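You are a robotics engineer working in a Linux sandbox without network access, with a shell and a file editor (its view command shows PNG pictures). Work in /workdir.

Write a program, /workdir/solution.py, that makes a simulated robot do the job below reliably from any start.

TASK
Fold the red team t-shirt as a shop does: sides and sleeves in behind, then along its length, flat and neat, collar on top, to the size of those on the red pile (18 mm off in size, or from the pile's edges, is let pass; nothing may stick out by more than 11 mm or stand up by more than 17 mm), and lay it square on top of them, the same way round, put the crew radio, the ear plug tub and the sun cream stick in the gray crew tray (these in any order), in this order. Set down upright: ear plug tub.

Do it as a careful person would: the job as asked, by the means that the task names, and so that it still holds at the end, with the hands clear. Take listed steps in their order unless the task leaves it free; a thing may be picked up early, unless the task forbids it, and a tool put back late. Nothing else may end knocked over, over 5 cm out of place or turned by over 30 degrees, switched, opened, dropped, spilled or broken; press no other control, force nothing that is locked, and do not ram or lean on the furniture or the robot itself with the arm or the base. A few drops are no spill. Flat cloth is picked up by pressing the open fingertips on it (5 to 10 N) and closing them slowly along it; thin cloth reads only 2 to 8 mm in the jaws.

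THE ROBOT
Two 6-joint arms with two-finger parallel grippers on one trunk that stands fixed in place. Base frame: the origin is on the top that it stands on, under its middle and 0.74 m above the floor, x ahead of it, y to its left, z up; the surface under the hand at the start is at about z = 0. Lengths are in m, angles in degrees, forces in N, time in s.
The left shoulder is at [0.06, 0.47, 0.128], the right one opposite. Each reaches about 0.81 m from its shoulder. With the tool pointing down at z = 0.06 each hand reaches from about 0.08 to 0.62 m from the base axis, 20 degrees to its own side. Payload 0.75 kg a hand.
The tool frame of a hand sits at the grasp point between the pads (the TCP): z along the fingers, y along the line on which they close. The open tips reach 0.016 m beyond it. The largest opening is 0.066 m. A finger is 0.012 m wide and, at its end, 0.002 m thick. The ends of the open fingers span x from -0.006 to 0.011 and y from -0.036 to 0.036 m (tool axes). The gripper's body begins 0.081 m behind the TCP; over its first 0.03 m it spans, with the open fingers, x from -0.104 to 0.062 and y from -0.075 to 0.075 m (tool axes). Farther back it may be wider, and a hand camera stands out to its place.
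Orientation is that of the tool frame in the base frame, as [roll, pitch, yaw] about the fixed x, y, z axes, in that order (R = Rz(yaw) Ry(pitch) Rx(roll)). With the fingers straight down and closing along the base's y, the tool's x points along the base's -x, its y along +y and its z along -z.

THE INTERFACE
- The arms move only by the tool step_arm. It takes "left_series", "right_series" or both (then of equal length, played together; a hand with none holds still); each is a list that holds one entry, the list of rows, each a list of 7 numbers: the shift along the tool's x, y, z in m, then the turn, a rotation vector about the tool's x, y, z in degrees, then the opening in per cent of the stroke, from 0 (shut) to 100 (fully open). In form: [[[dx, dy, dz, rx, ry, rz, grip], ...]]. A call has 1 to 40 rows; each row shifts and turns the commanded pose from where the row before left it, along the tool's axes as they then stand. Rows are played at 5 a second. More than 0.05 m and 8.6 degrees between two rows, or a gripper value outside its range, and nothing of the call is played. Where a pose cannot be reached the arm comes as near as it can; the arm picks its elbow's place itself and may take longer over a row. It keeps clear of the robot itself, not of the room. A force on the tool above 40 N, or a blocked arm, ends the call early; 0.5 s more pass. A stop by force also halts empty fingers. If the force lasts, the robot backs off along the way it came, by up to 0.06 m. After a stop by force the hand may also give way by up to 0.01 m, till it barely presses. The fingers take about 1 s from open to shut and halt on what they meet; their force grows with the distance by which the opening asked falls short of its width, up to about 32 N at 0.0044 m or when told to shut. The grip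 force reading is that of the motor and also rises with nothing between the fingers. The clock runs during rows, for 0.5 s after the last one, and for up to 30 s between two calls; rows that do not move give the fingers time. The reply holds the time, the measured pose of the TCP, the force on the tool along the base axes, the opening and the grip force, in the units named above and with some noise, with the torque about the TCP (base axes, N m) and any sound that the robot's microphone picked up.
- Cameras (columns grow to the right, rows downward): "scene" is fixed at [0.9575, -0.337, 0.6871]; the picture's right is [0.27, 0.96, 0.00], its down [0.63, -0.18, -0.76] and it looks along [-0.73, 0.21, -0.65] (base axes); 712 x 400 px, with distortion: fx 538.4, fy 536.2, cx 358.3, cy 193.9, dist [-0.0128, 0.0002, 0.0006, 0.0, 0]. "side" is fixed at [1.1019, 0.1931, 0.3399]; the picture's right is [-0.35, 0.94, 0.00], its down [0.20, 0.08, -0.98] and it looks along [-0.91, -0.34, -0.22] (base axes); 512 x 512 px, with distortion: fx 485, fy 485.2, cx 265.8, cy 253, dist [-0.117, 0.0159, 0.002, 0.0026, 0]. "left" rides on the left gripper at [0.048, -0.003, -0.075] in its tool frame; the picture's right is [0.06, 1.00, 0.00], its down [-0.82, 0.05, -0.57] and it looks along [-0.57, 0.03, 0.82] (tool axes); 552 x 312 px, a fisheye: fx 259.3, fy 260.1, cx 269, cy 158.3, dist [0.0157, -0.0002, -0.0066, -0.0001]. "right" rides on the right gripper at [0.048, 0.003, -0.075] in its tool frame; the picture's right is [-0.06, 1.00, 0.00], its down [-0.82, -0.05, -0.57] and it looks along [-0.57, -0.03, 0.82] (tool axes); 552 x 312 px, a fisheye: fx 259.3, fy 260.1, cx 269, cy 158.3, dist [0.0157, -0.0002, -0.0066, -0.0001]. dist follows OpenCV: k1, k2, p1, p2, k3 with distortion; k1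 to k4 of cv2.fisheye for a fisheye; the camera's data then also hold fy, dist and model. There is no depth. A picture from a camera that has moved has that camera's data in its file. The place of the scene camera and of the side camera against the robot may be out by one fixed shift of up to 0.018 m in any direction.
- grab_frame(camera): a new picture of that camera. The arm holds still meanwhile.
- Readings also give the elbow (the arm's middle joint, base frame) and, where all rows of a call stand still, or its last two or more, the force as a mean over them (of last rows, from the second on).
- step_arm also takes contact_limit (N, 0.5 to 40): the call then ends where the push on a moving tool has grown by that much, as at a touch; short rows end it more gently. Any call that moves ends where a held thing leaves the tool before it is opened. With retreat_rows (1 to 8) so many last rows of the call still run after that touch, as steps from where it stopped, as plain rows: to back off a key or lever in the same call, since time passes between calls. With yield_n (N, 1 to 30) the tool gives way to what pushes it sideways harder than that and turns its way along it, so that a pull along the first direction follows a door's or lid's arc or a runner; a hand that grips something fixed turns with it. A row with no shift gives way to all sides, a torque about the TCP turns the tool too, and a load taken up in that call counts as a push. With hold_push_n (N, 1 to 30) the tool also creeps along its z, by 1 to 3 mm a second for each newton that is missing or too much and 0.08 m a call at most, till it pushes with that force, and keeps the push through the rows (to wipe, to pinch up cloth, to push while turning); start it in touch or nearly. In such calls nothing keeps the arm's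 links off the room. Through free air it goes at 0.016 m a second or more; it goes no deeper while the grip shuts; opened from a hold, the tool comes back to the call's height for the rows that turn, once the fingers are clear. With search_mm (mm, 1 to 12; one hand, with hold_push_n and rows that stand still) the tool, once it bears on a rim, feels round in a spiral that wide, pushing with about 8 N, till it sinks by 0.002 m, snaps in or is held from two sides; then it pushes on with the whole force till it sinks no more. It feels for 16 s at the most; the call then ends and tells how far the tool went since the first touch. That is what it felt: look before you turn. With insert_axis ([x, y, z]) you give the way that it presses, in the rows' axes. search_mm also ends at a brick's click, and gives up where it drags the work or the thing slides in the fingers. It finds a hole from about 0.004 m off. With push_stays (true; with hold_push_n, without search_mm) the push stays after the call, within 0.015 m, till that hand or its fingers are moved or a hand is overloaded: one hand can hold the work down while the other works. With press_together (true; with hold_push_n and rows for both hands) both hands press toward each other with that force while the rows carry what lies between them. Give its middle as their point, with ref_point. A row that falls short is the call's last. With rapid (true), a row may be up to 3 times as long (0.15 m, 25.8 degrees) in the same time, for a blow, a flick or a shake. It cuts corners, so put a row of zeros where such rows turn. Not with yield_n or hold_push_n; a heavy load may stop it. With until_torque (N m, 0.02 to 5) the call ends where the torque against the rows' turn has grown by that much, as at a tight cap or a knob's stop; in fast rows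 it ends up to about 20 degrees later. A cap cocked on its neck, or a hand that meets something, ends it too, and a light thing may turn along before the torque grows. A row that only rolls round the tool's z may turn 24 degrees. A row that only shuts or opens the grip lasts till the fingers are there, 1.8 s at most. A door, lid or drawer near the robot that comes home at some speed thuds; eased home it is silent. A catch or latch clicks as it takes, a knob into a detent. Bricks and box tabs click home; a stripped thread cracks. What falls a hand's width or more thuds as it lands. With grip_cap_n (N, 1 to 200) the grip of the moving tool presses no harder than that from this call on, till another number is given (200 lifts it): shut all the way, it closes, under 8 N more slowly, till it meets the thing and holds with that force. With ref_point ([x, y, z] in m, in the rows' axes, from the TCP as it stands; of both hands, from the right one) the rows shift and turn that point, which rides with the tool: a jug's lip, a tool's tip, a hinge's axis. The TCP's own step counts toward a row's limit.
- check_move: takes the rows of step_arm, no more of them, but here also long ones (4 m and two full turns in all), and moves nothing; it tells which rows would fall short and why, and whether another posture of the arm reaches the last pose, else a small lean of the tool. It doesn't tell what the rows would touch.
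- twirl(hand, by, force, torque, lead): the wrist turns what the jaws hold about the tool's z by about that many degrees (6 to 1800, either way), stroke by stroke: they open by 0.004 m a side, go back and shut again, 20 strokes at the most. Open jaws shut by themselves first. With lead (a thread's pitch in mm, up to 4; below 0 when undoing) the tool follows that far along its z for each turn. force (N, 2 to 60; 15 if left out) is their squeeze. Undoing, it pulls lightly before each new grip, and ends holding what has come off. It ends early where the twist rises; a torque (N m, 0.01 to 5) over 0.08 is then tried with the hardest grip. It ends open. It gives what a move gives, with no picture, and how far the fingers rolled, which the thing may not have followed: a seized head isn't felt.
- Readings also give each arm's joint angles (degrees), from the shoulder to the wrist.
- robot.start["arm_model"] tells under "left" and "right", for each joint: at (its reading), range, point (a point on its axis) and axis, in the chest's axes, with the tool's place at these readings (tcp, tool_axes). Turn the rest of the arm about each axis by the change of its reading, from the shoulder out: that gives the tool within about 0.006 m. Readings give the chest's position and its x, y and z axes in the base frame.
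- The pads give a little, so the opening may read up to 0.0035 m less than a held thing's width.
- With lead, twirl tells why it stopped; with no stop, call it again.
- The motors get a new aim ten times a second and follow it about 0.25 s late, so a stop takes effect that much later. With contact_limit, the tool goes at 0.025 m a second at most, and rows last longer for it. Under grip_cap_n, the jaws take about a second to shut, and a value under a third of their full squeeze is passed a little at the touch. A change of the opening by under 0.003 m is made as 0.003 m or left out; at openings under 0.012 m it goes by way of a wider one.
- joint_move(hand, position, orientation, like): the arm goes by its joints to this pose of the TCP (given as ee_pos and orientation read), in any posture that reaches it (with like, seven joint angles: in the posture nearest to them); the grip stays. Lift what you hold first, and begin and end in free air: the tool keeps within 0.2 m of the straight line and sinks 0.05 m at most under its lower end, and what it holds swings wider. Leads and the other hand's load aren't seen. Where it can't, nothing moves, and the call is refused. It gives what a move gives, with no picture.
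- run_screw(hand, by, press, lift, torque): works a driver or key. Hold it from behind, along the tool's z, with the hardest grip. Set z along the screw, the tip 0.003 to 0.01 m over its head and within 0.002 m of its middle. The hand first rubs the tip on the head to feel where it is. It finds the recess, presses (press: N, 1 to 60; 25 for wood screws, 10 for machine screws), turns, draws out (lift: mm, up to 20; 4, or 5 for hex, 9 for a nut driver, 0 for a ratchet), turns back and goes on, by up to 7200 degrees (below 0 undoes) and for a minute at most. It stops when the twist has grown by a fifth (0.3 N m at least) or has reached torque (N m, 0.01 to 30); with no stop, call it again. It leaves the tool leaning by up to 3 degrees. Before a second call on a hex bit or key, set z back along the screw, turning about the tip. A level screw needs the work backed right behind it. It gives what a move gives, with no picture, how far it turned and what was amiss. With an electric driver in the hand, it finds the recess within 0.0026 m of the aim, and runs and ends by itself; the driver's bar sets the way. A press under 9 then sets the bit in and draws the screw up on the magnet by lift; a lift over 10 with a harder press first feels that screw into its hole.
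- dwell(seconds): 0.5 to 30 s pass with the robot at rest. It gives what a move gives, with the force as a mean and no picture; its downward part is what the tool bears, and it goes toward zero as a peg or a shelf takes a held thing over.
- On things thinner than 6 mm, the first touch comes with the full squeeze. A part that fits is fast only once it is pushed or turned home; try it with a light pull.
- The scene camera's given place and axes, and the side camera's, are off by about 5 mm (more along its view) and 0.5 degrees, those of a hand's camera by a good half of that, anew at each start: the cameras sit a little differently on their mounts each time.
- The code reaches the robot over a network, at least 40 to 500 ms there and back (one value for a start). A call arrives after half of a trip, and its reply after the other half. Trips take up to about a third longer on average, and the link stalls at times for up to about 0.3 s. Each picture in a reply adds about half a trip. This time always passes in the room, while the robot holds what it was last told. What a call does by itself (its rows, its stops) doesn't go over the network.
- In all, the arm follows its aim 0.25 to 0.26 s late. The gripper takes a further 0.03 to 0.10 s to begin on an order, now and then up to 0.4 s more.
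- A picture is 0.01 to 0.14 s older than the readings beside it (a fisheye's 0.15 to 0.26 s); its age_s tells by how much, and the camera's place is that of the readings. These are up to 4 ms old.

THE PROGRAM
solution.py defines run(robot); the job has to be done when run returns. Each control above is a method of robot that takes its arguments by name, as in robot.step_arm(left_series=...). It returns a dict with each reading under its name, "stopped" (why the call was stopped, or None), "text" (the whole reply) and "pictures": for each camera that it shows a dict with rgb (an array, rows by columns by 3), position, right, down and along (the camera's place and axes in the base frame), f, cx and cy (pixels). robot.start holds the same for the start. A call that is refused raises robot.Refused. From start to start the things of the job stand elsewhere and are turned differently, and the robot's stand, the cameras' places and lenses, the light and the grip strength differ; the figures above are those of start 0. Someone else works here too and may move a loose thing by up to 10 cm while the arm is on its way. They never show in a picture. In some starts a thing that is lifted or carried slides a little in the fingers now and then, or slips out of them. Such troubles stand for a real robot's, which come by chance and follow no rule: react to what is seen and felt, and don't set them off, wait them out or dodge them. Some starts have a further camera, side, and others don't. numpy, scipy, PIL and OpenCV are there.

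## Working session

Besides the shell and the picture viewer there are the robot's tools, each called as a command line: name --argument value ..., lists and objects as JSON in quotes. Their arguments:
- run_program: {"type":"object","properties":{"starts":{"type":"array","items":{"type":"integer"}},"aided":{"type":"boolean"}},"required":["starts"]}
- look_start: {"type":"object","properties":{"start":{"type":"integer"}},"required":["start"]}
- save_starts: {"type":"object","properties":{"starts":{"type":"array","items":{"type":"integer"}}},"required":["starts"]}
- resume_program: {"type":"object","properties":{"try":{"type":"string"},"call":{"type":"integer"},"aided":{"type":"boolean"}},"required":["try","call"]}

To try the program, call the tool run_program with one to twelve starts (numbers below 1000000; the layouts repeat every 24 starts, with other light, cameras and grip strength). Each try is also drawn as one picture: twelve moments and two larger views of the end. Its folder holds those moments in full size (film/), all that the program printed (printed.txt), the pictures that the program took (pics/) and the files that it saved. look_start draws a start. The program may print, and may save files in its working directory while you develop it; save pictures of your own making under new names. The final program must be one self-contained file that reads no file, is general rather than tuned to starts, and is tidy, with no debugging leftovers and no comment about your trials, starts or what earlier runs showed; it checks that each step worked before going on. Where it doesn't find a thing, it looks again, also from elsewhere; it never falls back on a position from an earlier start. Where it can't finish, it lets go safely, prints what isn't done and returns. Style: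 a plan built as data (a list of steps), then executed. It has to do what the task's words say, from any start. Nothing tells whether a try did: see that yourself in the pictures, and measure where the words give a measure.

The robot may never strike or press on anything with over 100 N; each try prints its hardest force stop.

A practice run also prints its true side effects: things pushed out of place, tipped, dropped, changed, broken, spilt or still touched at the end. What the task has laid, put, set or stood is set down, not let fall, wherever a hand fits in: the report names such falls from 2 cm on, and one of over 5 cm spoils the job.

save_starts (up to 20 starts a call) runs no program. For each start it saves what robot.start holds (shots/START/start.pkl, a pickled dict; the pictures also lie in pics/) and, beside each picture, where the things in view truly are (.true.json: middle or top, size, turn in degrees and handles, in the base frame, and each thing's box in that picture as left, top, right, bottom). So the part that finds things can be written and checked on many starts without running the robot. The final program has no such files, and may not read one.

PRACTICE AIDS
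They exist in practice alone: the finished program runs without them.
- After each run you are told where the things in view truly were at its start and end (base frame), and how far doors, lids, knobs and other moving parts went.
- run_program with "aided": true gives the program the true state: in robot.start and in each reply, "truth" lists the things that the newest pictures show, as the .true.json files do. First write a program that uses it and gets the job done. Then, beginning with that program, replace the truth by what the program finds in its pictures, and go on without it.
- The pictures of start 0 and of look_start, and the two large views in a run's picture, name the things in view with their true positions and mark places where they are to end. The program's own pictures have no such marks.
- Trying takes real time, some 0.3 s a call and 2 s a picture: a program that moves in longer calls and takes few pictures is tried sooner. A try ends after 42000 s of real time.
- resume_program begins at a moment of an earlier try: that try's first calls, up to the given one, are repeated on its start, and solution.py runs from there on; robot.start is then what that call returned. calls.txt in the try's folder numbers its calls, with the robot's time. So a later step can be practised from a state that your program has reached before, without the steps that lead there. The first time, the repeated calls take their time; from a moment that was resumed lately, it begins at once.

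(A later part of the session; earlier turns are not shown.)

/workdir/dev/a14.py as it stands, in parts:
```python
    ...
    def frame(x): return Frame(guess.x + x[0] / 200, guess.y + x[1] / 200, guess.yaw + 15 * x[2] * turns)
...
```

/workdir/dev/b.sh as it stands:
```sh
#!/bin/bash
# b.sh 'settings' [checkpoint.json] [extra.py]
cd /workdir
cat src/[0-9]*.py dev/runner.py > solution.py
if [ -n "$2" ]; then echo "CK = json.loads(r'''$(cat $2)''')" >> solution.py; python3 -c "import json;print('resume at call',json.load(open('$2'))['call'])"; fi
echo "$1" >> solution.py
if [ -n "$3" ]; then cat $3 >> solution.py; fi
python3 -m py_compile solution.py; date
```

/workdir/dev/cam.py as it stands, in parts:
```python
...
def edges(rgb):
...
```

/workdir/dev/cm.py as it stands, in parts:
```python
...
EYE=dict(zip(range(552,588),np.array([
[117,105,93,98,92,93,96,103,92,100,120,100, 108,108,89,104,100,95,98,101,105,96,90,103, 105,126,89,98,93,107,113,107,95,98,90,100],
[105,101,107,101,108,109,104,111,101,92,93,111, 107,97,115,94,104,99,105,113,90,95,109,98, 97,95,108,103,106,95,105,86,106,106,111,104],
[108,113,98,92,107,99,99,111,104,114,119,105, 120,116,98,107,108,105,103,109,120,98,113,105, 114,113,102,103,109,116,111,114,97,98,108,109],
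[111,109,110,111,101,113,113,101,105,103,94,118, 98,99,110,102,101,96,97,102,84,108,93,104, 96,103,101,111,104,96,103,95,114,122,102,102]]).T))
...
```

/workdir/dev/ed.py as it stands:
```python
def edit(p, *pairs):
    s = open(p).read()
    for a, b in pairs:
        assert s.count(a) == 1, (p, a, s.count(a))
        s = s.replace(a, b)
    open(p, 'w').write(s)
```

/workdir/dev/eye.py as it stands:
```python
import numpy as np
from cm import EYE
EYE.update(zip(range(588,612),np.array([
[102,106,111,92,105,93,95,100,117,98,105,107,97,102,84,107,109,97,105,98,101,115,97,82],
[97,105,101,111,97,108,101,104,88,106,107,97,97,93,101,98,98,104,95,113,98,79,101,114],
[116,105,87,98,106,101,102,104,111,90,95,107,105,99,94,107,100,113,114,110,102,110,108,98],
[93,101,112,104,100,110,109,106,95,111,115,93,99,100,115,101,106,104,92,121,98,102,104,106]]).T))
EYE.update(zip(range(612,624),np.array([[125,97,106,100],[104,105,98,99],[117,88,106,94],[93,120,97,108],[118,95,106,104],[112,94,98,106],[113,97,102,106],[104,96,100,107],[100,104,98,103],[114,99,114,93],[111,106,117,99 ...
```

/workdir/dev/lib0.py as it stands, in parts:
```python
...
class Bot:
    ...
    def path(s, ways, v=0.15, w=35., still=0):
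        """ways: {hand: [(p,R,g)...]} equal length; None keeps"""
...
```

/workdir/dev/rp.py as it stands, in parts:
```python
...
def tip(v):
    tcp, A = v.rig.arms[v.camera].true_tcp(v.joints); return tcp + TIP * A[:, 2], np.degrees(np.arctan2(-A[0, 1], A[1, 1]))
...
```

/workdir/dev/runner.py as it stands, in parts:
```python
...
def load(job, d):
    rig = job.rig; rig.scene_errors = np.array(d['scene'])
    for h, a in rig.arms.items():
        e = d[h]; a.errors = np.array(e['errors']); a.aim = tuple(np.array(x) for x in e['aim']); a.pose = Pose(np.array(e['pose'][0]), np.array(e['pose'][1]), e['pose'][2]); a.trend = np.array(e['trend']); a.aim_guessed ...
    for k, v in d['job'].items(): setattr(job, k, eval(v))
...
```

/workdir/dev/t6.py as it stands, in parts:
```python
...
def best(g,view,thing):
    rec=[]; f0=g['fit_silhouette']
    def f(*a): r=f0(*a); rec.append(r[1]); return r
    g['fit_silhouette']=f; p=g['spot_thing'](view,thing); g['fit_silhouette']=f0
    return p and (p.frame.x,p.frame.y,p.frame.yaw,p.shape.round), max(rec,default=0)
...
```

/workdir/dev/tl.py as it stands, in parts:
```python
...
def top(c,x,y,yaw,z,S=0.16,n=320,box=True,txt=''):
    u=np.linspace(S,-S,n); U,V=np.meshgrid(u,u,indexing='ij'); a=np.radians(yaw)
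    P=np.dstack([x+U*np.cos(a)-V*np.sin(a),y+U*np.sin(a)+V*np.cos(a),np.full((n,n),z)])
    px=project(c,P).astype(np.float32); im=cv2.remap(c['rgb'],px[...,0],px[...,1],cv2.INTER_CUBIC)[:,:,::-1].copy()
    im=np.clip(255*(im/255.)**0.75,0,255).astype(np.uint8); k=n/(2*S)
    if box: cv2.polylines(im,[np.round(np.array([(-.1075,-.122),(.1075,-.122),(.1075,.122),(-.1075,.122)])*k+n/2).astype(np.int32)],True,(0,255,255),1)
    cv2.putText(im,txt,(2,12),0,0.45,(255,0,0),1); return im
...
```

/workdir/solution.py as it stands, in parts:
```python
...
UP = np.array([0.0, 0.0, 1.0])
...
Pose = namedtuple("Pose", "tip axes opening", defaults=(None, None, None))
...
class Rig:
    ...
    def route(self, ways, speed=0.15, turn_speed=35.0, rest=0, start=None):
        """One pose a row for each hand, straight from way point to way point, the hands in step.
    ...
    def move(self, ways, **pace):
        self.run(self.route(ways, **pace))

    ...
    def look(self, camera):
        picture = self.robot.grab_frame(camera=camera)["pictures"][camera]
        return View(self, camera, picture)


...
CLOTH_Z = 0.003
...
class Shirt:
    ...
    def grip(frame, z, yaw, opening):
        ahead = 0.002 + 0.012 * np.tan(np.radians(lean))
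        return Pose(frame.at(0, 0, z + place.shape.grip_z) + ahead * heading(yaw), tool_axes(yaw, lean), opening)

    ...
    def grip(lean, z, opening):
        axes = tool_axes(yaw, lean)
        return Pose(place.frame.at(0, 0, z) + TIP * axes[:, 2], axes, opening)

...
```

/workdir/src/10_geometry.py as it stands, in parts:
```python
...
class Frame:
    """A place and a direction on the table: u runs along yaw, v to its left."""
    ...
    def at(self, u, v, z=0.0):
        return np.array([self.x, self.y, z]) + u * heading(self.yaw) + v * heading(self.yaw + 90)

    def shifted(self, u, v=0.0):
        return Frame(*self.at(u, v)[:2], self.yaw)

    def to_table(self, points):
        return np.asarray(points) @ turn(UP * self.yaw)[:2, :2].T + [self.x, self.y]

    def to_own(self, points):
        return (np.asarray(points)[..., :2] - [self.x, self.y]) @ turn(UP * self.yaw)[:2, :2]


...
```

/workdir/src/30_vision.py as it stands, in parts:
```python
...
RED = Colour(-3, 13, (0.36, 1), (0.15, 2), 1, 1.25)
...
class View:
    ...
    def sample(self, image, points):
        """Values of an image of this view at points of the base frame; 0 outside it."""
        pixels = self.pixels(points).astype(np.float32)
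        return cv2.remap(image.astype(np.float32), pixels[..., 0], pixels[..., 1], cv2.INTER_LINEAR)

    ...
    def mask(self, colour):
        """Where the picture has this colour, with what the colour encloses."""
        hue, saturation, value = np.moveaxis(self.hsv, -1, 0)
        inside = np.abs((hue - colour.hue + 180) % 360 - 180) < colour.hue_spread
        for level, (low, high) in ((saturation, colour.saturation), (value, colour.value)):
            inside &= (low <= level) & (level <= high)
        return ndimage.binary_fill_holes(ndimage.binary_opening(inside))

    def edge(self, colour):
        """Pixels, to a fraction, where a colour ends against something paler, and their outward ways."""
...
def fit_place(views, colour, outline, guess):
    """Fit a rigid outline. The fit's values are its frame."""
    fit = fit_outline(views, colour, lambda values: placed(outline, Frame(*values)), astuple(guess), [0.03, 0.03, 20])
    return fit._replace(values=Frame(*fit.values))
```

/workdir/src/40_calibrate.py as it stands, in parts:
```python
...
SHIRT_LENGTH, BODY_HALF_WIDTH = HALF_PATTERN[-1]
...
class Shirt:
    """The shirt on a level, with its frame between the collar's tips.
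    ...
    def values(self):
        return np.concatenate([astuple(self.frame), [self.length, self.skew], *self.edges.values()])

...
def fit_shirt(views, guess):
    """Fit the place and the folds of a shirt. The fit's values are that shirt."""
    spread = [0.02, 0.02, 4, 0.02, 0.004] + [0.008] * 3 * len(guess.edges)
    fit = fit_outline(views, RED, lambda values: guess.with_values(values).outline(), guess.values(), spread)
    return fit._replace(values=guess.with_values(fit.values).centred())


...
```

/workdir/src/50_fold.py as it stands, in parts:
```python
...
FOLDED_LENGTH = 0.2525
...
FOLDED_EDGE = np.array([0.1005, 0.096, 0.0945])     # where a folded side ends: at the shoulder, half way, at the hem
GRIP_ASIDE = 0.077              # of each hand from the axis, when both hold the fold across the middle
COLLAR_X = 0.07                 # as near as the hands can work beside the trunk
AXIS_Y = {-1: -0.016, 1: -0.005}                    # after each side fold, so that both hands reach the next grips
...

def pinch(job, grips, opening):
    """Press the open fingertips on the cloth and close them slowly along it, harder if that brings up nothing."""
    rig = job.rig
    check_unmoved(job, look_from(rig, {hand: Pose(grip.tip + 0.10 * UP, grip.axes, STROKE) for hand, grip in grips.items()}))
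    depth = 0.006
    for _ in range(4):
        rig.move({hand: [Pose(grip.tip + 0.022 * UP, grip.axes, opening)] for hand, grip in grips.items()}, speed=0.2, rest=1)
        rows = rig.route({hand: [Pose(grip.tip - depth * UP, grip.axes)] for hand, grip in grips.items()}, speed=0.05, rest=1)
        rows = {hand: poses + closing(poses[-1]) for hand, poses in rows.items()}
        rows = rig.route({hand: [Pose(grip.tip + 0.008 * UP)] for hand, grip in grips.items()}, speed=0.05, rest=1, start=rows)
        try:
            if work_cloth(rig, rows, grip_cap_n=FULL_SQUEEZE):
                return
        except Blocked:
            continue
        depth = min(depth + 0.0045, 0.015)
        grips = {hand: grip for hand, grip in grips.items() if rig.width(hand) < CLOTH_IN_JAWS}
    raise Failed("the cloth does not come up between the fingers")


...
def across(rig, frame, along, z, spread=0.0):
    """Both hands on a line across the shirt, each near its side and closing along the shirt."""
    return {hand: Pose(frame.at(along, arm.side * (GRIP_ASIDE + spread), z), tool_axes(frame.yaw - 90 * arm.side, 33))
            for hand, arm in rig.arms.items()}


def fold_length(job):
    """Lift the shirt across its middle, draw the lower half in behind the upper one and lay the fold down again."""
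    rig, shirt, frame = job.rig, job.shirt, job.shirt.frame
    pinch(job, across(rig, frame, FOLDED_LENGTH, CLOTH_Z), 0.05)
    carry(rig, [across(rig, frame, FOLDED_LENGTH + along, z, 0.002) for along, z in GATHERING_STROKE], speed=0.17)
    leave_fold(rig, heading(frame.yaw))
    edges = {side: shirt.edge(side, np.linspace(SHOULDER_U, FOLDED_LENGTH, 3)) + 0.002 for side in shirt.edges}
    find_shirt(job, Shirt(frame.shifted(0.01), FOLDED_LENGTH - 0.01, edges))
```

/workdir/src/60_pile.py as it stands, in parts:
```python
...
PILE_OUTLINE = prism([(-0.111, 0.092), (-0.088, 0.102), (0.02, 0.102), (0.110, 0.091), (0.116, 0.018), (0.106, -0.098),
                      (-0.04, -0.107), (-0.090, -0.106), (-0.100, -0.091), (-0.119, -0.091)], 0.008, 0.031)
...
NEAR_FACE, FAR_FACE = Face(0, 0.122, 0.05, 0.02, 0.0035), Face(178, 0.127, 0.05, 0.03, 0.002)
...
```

View /workdir/view/a.png

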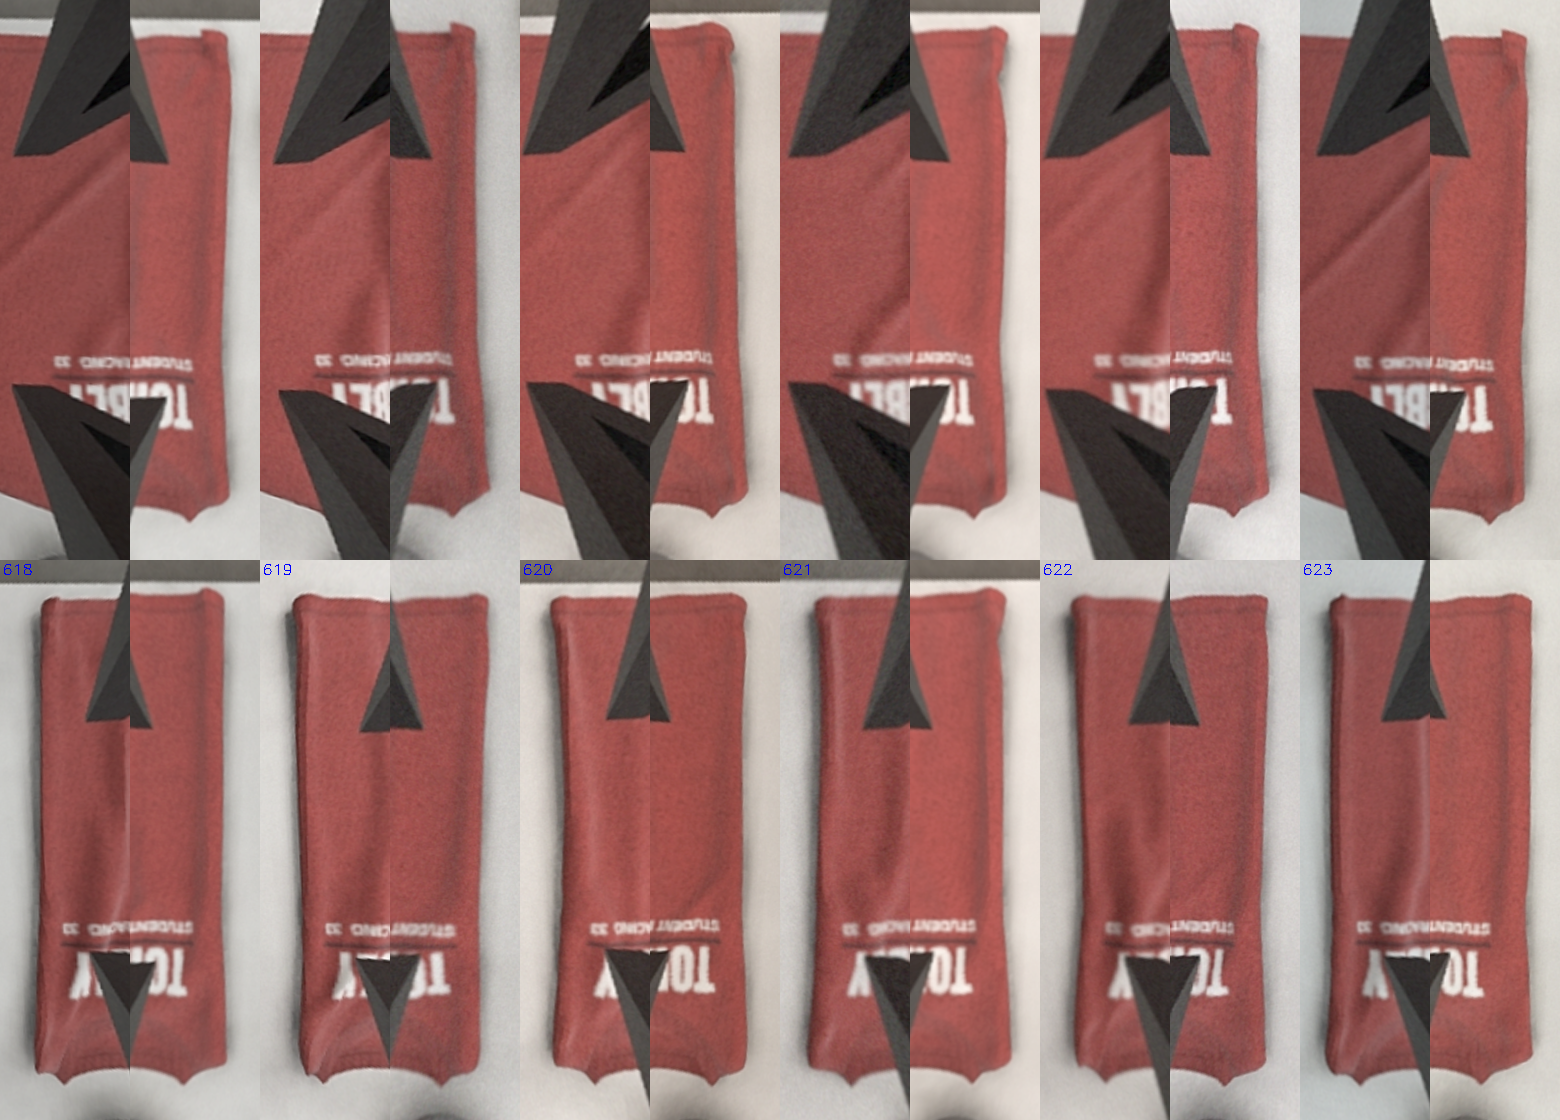

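```bash
cd /workdir; python3 - <<'E'
import sys; sys.path.insert(0,'dev')
from ed import edit
edit('src/50_fold.py',
('''def pinch(job, grips, opening):
    """Press the open fingertips on the cloth and close them slowly along it, harder if that brings up nothing."""
    rig = job.rig
''','''def pinch(job, grips, opening, touches=None):
    """Press the open fingertips on the cloth and close them slowly along it, harder if that brings up nothing.

    With touches, they come down there and stroke the cloth from there to the grips.
    """
    rig, touches = job.rig, touches or grips
'''),
('''        rig.move({hand: [Pose(grip.tip + 0.022 * UP, grip.axes, opening)] for hand, grip in grips.items()}, speed=0.2, rest=1)
        rows = rig.route({hand: [Pose(grip.tip - depth * UP, grip.axes)] for hand, grip in grips.items()}, speed=0.05, rest=1)
''','''        rig.move({hand: [Pose(touches[hand].tip + 0.022 * UP, grip.axes, opening)] for hand, grip in grips.items()}, speed=0.2, rest=1)
        rows = rig.route({hand: [Pose(touches[hand].tip - depth * UP), Pose(grip.tip - depth * UP)] for hand, grip in grips.items()},
                         speed=0.05, rest=int(touches is not grips))
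'''),
("        grips = {hand: grip for hand, grip in grips.items() if rig.width","        touches = grips = {hand: grip for hand, grip in grips.items() if rig.width"),
("    pinch(job, across(rig, frame, FOLDED_LENGTH, CLOTH_Z), 0.05)","    pinch(job, across(rig, frame, FOLDED_LENGTH, CLOTH_Z, -LETTING_OUT), 0.05, across(rig, frame, FOLDED_LENGTH, CLOTH_Z))"),
("COLLAR_X = 0.07 ","LETTING_OUT = 0.018\nCOLLAR_X = 0.07 "))
E
cat > dev/x_e.py <<'E'
_c=carry
def carry(rig,way,**k):
    rig.look('left'); rig.look('right'); rig.look('scene'); _c(rig,way,**k); rig.look('left'); rig.look('right')
E
dev/b.sh "STOP='length'; SIDES=()" runs/142_start547/ck_left.json dev/x_e.py
```

```text
resume at call 80
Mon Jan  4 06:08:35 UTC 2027
```

resume_program --try "142_start547" --call 80 --aided true

```text
start 547: the program ran to its end; ended at 142 s after 18 calls; force stops 0; side effects: none; picture: runs/148_start547/film.png
truly, at the start (base frame, m): red team t-shirt middle [0.371, 0.05, 0.002], its own corners (two of the hem, then the upper outer ends) [[0.631, -0.132, 0.002], [0.631, 0.232, 0.003], [0.244, 0.324, 0.003], [0.244, -0.224, 0.003]], the middle of its top edge [0.147, 0.05, 0.002], 100% lying open; crew radio middle [0.562, -0.198, 0.015], turned 100.0 degrees; gray crew tray top [0.385, -0.35, 0.004], turned 90.0 degrees; ear plug tub middle [0.589, -0.319, 0.023], turned 123.0 degrees; sun cream stick middle [0.559, -0.413, 0.035], turned 108.0 degrees; folded team t-shirt middle [0.381, 0.474, 0.031], turned 97.0 degrees; folded team t-shirt middle [0.38, 0.466, 0.01], turned 94.0 degrees; gray crew tray middle [0.385, -0.35, 0.015], turned 90.0 degrees
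truly, at the end (base frame, m): red team t-shirt middle [0.233, 0.04, 0.017], its own corners (two of the hem, then the upper outer ends) [[0.271, -0.012, 0.001], [0.269, 0.072, 0.001], [0.195, -0.043, 0.027], [0.19, 0.108, 0.015]], the middle of its top edge [0.106, 0.047, 0.002], 26% lying open; crew radio middle [0.562, -0.198, 0.015], turned 100.0 degrees; gray crew tray top [0.385, -0.35, 0.004], turned 90.0 degrees; ear plug tub middle [0.589, -0.319, 0.023], turned 123.0 degrees; sun cream stick middle [0.559, -0.413, 0.035], turned 108.0 degrees; gray crew tray middle [0.385, -0.35, 0.015], turned 90.0 degrees; folded team t-shirt middle [0.381, 0.474, 0.031], turned 97.0 degrees; folded team t-shirt middle [0.38, 0.466, 0.01], turned 94.0 degrees
```

```bash
cd /workdir; export OMP_NUM_THREADS=1; cut -c1-200 runs/148_start547/log.txt | head -12; python3 - <<'E'
import sys; sys.path.insert(0,'dev')
from tl import *
V=pickle.load(open('runs/148_start547/length.pkl','rb')); B=pickle.load(open('runs/142_start547/length.pkl','rb'))
print([v['name'] for v in V],[v['name'] for v in B])
def pair(a,b,z):
    A,Bb=[top(v,.28,.045,0,z,S=.2,n=400,box=False) for v in (a,b)]; im=np.hstack([A[:,60:200],Bb[:,200:340]])
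    for x in (50,230): im[::4,x]=(0,255,255)
    return im
r1=np.hstack([pair(V[0],V[1],.008),pair(V[3],V[4],.012),pair(V[6],V[7],.02),pair(V[8],V[9],.018),pair(B[3],B[4],.018)])
r2=np.hstack([V[3]['rgb'],V[4]['rgb']])[:,:,::-1]; r3=np.hstack([V[6]['rgb'],V[7]['rgb']])[:,:,::-1]
pad=lambda im: np.pad(im,((0,0),(0,r1.shape[1]-im.shape[1]),(0,0)))
cv2.imwrite('view/a.png',np.vstack([r1,pad(r2),pad(r3)]))
E
```

```text
== length t=118 real=272 call=80
   match (85,45,-0.1) 0.82
   pinch #85 t=121.2 l [331, 121, 26] e[-1, -1, 1] F[0, -1, 3] w50.6 | r [332, -34, 28] e[1, -1, 3] F[-1, 0, 2] w51.0
   work_cloth #86 t=127.0 l [334, 102, 15] e[2, -2, 4] F[3, -4, -4] w5.6 | r [334, -15, 13] e[3, 0, 2] F[2, 3, -4] w3.4
   work_cloth #90 t=131.8 l [312, 123, 22] e[-2, -1, 2] F[-4, 4, 2] w4.8 | r [313, -35, 22] e[-2, -1, 2] F[-4, -5, 3] w4.0
   shirt guess (89,44,-0.1) len 242 skew 0 -1:[93, 92, 92] 1:[93, 92, 91]
   shirt fit   (94,46,-1.0) len 238 skew 0 -1:[79, 110, 86] 1:[82, 103, 89] misfit 1.8 seen 0.94 [view 9]
   TRUE shirt corners [[326, 137, 18], [105, 131, 10], [120, -54, 7], [325, -49, 13]] own [[271, -12, 1], [269, 72, 1], [195, -43, 27], [190, 108, 15]] neck [106, 47, 2] top 0.053
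   TRUE crew radio [562, -198, 15] 100.0 0
   TRUE ear plug tub [589, -319, 23] 123.0 0
   TRUE sun cream stick [559, -413, 35] 108.0 0
   TRUE gray crew tray [385, -350, 15] 90.0 0
['left', 'right', 'scene', 'left', 'right', 'scene', 'left', 'right', 'left', 'right', 'scene'] ['left', 'right', 'scene', 'left', 'right']
```

View /workdir/view/a.png

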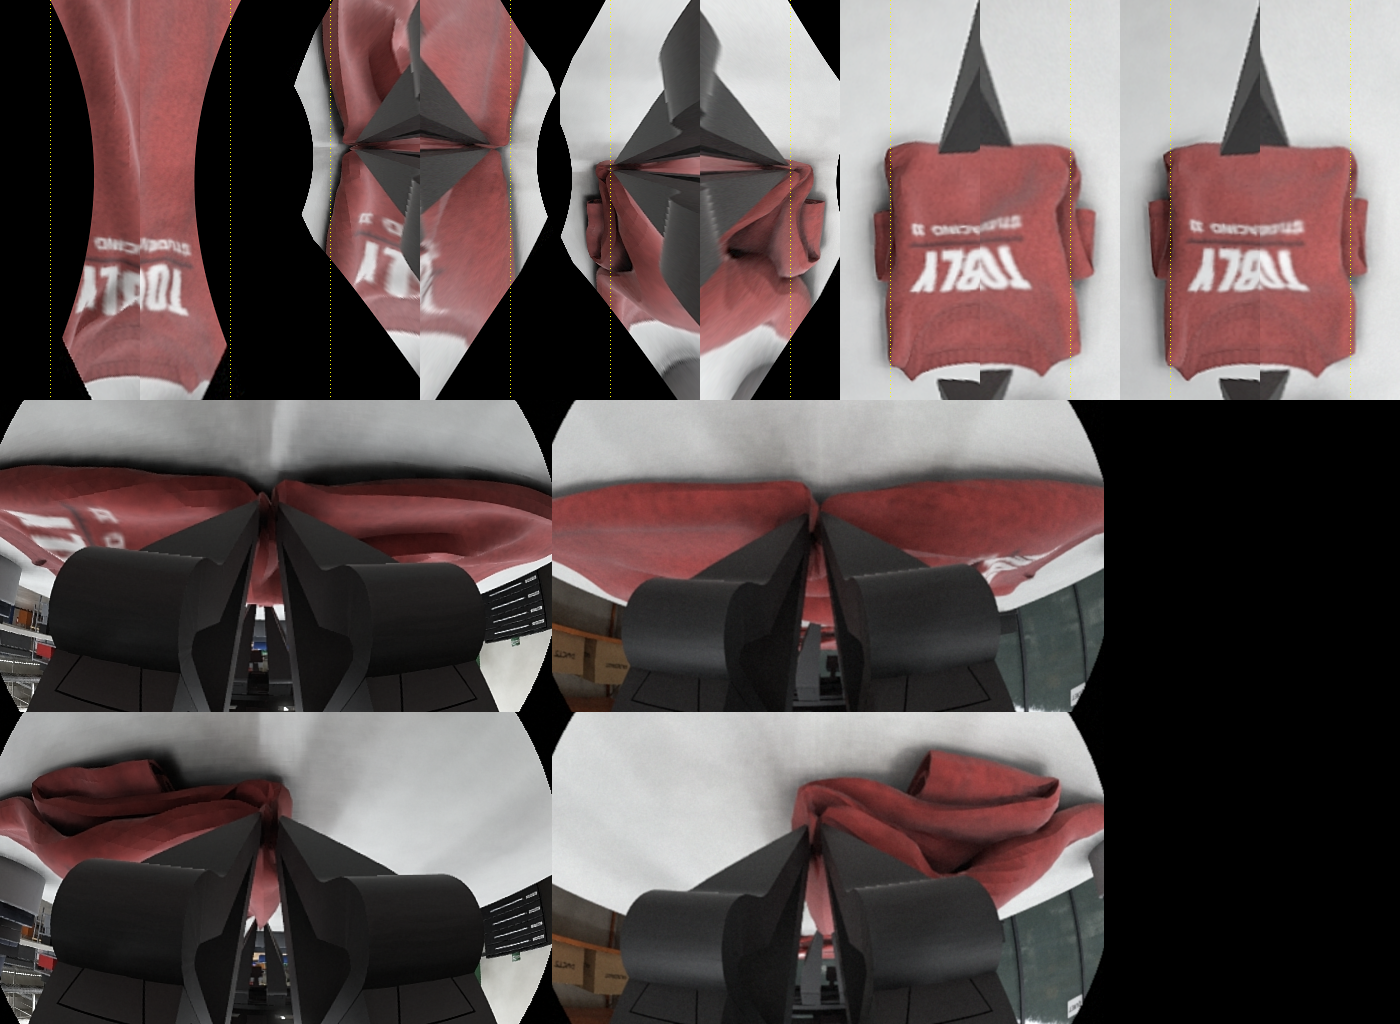

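```bash
cd /workdir; cp src_old19/*.py src/; cp dev/final_145.py solution.py
```

```text
(no output)
```

```bash
cd /workdir; export OMP_NUM_THREADS=1; cat dev/cm.py | cut -c1-260; ls runs | cut -d_ -f1 | uniq -c | tail -14 | tr '\n' ' '; sed -n 150,162p runs/147_start612/calls.txt | cut -c1-200
```

```text
import sys; sys.path.insert(0,'/workdir/dev')
from rp import *
from multiprocessing import Pool
EYE=dict(zip(range(552,588),np.array([
[117,105,93,98,92,93,96,103,92,100,120,100, 108,108,89,104,100,95,98,101,105,96,90,103, 105,126,89,98,93,107,113,107,95,98,90,100],
[105,101,107,101,108,109,104,111,101,92,93,111, 107,97,115,94,104,99,105,113,90,95,109,98, 97,95,108,103,106,95,105,86,106,106,111,104],
[108,113,98,92,107,99,99,111,104,114,119,105, 120,116,98,107,108,105,103,109,120,98,113,105, 114,113,102,103,109,116,111,114,97,98,108,109],
[111,109,110,111,101,113,113,101,105,103,94,118, 98,99,110,102,101,96,97,102,84,108,93,104, 96,103,101,111,104,96,103,95,114,122,102,102]]).T))
def one(d):
    rig,views=load(d)
    P2=[(a,b) for a,b in zip(views,views[1:]) if a.camera=='left' and b.camera=='right' and b.n==a.n+1]
    lay=[p for p in P2 if abs(tip(p[0])[1]-tip(p[1])[1])<8 and abs(tip(p[0])[0][2]-.2)<.012 and p[0].n>100][0]
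    side=[p for p in P2 if p[0].n<lay[0].n and abs(tip(p[0])[1]-tip(p[1])[1])>150 and tip(p[0])[0][2]>.21]
    mid=lambda a,b: Frame(*((tip(a)[0]+tip(b)[0])/2)[:2],(tip(a)[1]+tip(b)[1])/2)
    s=fit_shirt(list(side[-1]),Shirt(mid(*side[-1]).shifted(-.122),.244,{1:FOLDED_EDGE+.004,-1:FOLDED_EDGE+.004})).values
    l=fit_shirt(list(side[-2]),Shirt(mid(*side[-2]).shifted(-.252),SHIRT_LENGTH,{1:FOLDED_EDGE,-1:FOLDED_EDGE})).values
    g=mid(*lay).shifted(.15)
    pv=[v for v in views if v.n<lay[0].n and v.camera=='left' and tip(v)[0][2]>.235][-1]
    p=fit_place([pv],RED,PILE_OUTLINE,g).values; room=s.frame.to_own(p.at(-NEAR_FACE.depth,0))
    o=dict(n=int(d[-3:]),len=s.length*1e3,skew=s.skew*1e3,room=room[0]*1e3,pile_v=room[1]*1e3,dyaw=p.yaw-s.frame.yaw,tail_v=p.to_own(s.frame.at(.12,0))[1]*1e3,syaw=s.frame.yaw,turned=s.frame.yaw-l.frame.yaw,lyaw=l.frame.yaw,lskew=l.skew*1e3,
        sy=s.frame.y*1e3,sx=s.frame.x*1e3,y0=rig.open[1]*1e3,w0=2e3*s.edges[1][0],w2=2e3*s.edges[1][2],l0=2e3*l.edges[1][0],l1=2e3*l.edges[1][1],l2=2e3*l.edges[1][2],llen=l.length*1e3)
    return o
if __name__=='__main__':
    R=Pool(4).map(one,[d for a in sys.argv[1:] for d in sorted(glob.glob(f'/workdir/runs/{a}*'))]); pickle.dump(R,open('dev/cm.pkl','wb'))
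    E=np.array([EYE[r['n']] for r in R]); Y=dict(common=E@[1,-1,1,-1]/4,shear=E@[1,-1,-1,1]/2,up=E@[1,-1,0,0]/2,lo=E@[0,0,1,-1]/2,upW=E@[1,1,0,0],loW=E@[0,0,1,1])
    print(' '*22,*[f'{k:>7}' for k in Y]); print(' '*22,*[f'{y.mean():7.1f}' for y in Y.values()]); print(' '*22,*[f'{y.std():7.1f}' for y in Y.values()])
    for k in R[0]:
        x=np.array([r[k] for r in R]); print(f'{k:8}{x.mean():7.1f}{x.std():7.1f}',*[f'{np.corrcoef(x,y)[0,1]:7.2f}' for y in Y.values()])
      1 135      12 136      12 137       1 138       1 139      12 140      10 141       6 142      12 143      12 144      12 145      12 146      12 147       1 148 150 309.6 s step_arm
151 313.3 s step_arm
152 315.0 s step_arm
153 318.9 s step_arm
154 321.3 s step_arm
155 321.7 s grab_frame
156 324.1 s step_arm
157 328.4 s step_arm
158 330.4 s step_arm
159 332.1 s step_arm
160 336.0 s step_arm
161 338.3 s step_arm
162 338.6 s grab_frame
```

```bash
cd /workdir; export OMP_NUM_THREADS=1; cat > dev/cm3.py <<'E'
import sys; sys.path.insert(0,'/workdir/dev')
from rp import *
from eye import EYE
from multiprocessing import Pool
def baseline(v,f,u0,z):
    U,W=np.meshgrid(u0+np.arange(-.06,.06,.0005),np.arange(-.078,.078,.001),indexing='ij'); best=[]
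    P=np.dstack([f.to_table(np.dstack([U,W])),np.full(U.shape,z)])
    g=v.sample(v.rgb[...,1],P); g=np.clip(g-np.median(g)-.05,0,.3)*v.sample(ndimage.binary_erosion(v.mask(RED),iterations=3),P)
    A=np.arange(-8,8.01,.2)
    for a in A:
        idx=(U-u0+W*np.tan(np.radians(a))+.1)/.0005; i=np.floor(idx).astype(int).ravel(); t=(idx.ravel()-i)
        h=np.bincount(i,g.ravel()*(1-t),402)+np.bincount(i+1,g.ravel()*t,402); best.append((np.diff(ndimage.gaussian_filter1d(h,2))**2).sum())
    return A[np.argmax(best)], (g*W).sum()/g.sum()*1e3
def one(d):
  try:
    rig,views=load(d)
    P2=[(a,b) for a,b in zip(views,views[1:]) if a.camera=='left' and b.camera=='right']
    lays=[p for p in P2 if abs(tip(p[0])[1]-tip(p[1])[1])<8 and abs(tip(p[0])[0][2]-.2)<.012 and p[0].n>100]; lay=lays[0]
    side=[p for p in P2 if p[0].n<lay[0].n and abs(tip(p[0])[1]-tip(p[1])[1])>150 and tip(p[0])[0][2]>.21]
    low=[p for p in P2 if p[0].n<lay[0].n and abs(tip(p[0])[1]-tip(p[1])[1])>150 and .095<tip(p[0])[0][2]<.12]
    mid=lambda a,b: Frame(*((tip(a)[0]+tip(b)[0])/2)[:2],(tip(a)[1]+tip(b)[1])/2)
    ang=lambda a,b: -np.degrees(np.arctan2(*(tip(a)[0]-tip(b)[0])[:2]))
    l=fit_shirt(list(side[-2]),Shirt(mid(*side[-2]).shifted(-.252),SHIRT_LENGTH,{1:FOLDED_EDGE,-1:FOLDED_EDGE})).values
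    s=fit_shirt(list(side[-1]),Shirt(l.frame.shifted(.01),.2425,{k:l.edge(k,np.linspace(.025,.2525,3))+.002 for k in (1,-1)})).values
    g=mid(*lay).shifted(.15)
    pv=[v for v in views if v.n<lay[0].n and v.camera=='left' and tip(v)[0][2]>.235][-1]
    p=fit_place([pv],RED,PILE_OUTLINE,g).values
    b=[baseline(v,l.frame,.13,.028)[0] for v in side[-1]]; e=[baseline(v,p,.005,.06) for v in lays[-1]]
    held=[v for v in views if v.n<lay[0].n][-2:]
    return dict(n=int(d[-3:]),turned=s.frame.yaw-l.frame.yaw,skew=s.skew*1e3,lskew=l.skew*1e3,lyaw=l.frame.yaw,bL=b[0],bR=b[1],pin1=ang(*low[0])-l.frame.yaw,pin2=ang(*low[-1])-l.frame.yaw,
      pin2b=ang(*low[-1])-l.frame.yaw-np.mean(b),pin2v=l.frame.to_own(mid(*low[-1]).at(0,0))[1]*1e3,held=ang(*held)-p.yaw,heldv=p.to_own(mid(*held).at(0,0))[1]*1e3,eL=e[0][0],eR=e[1][0],ev=(e[0][1]+e[1][1])/2,
      dyaw=p.yaw-l.frame.yaw,pile_v=l.frame.to_own(p.at(-.122,0))[1]*1e3,tail_v=p.to_own(l.frame.at(.0,0))[1]*1e3,l0=2e3*l.edges[1][0],l1=2e3*l.edges[1][1],l2=2e3*l.edges[1][2],room=s.frame.to_own(p.at(-NEAR_FACE.depth,0))[0]*1e3)
  except Exception as e: print(d,repr(e))
if __name__=='__main__':
    R=[r for r in Pool(4).map(one,[d for a in sys.argv[1:] for d in sorted(glob.glob(f'/workdir/runs/{a}*'))]) if r]; pickle.dump(R,open('dev/cm3.pkl','wb'))
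    E=np.array([EYE[r['n']] for r in R]); Y=dict(common=E@[1,-1,1,-1]/4,shear=E@[1,-1,-1,1]/2,up=E@[1,-1,0,0]/2,lo=E@[0,0,1,-1]/2,upW=E@[1,1,0,0],loW=E@[0,0,1,1],e=np.array([(r['eL']+r['eR'])/2 for r in R]),bL=np.array([r['bL'] for r in R]))
    print(len(R),' '*19,*[f'{k:>7}' for k in Y]); print(' '*22,*[f'{y.mean():7.1f}' for y in Y.values()]); print(' '*22,*[f'{y.std():7.1f}' for y in Y.values()])
    for k in R[0]:
        x=np.array([r[k] for r in R]); print(f'{k:8}{x.mean():7.1f}{x.std():7.1f}',*[f'{np.corrcoef(x,y)[0,1]:7.2f}' for y in Y.values()])
E
time python3 dev/cm3.py 140 143 144 145 146 147
```

```text
72                      common   shear      up      lo     upW     loW       e      bL
                           0.8    -0.5     0.5     1.0   204.1   209.2     0.2    -0.6
                           5.9     7.3     7.4     6.5     8.2     6.4     2.9     1.6
n         587.5   20.8    0.13    0.27    0.24   -0.04    0.16   -0.24   -0.11    0.30
turned     -0.7    1.7    0.14   -0.02    0.10    0.14    0.06    0.02   -0.27    0.79
skew       -1.3    2.9    0.31   -0.04    0.23    0.31    0.12   -0.10   -0.23    0.50
lskew      -1.7    2.1   -0.13   -0.00   -0.10   -0.11    0.15    0.29    0.10   -0.24
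lyaw        0.7    0.8   -0.16   -0.37   -0.31    0.06    0.09    0.22    0.27   -0.29
bL         -0.6    1.6   -0.08   -0.02   -0.07   -0.06   -0.05   -0.11   -0.03    1.00
bR         -0.7    1.9   -0.10    0.03   -0.06   -0.11   -0.01   -0.11   -0.06    0.85
pin1       -0.2    1.0   -0.21    0.21   -0.07   -0.31    0.03    0.18    0.24    0.12
pin2        0.1    2.1   -0.01    0.07    0.03   -0.04    0.05    0.12   -0.17    0.75
pin2b       0.7    1.5    0.10    0.08    0.12    0.04    0.10    0.30   -0.18   -0.06
pin2v      -1.3    2.3    0.05    0.16    0.12   -0.05    0.15    0.19    0.03   -0.21
held       -0.4    1.0   -0.39    0.21   -0.21   -0.47   -0.24    0.07    0.12    0.09
heldv       0.3    2.0   -0.36    0.12   -0.23   -0.40   -0.08    0.10    0.34   -0.23
eL         -0.6    4.0   -0.31   -0.28   -0.39   -0.13   -0.17   -0.29    0.73   -0.01
eR          1.0    3.9   -0.24   -0.27   -0.33   -0.07   -0.00    0.24    0.71   -0.03
ev          5.1   10.1    0.08   -0.03    0.05    0.08    0.22    0.06   -0.09   -0.01
dyaw       -1.0    2.4    0.09   -0.08    0.03    0.13    0.07   -0.04   -0.17    0.59
pile_v     -1.3    5.1    0.24    0.03    0.20    0.20    0.12    0.25   -0.17    0.18
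tail_v     -3.6   13.8   -0.01   -0.09   -0.05    0.05    0.02   -0.13   -0.08    0.46
l0        189.8    7.1    0.06    0.08    0.09    0.01    0.68    0.16   -0.09   -0.17
l1        185.2    6.1    0.01   -0.02   -0.00    0.02    0.56    0.55   -0.06   -0.30
l2        200.9    7.6   -0.07   -0.16   -0.13    0.03    0.03    0.59    0.09   -0.18
room      274.4   10.9   -0.05   -0.03   -0.05   -0.03    0.08   -0.05    0.10   -0.20/workdir/dev/cm3.py:13: RuntimeWarning: invalid value encountered in scalar divide
  return A[np.argmax(best)], (g*W).sum()/g.sum()*1e3

real	1m22.440s
user	2m36.685s
sys	0m5.815s
```

```bash
cd /workdir; export OMP_NUM_THREADS=1; ls runs/147_start612 | head; cat runs/147_start612/printed.txt; python3 dev/zn.py 146; python3 - <<'E'
import cv2
a=cv2.imread('view/zn.png'); cv2.imwrite('view/zn146.png',cv2.resize(a,None,fx=2/3,fy=2/3,interpolation=cv2.INTER_AREA))
E
```

```text
cal.pkl
calls.txt
film
film.png
pics
printed.txt
solution.py
ear plug tub: it has been moved; trying again
```

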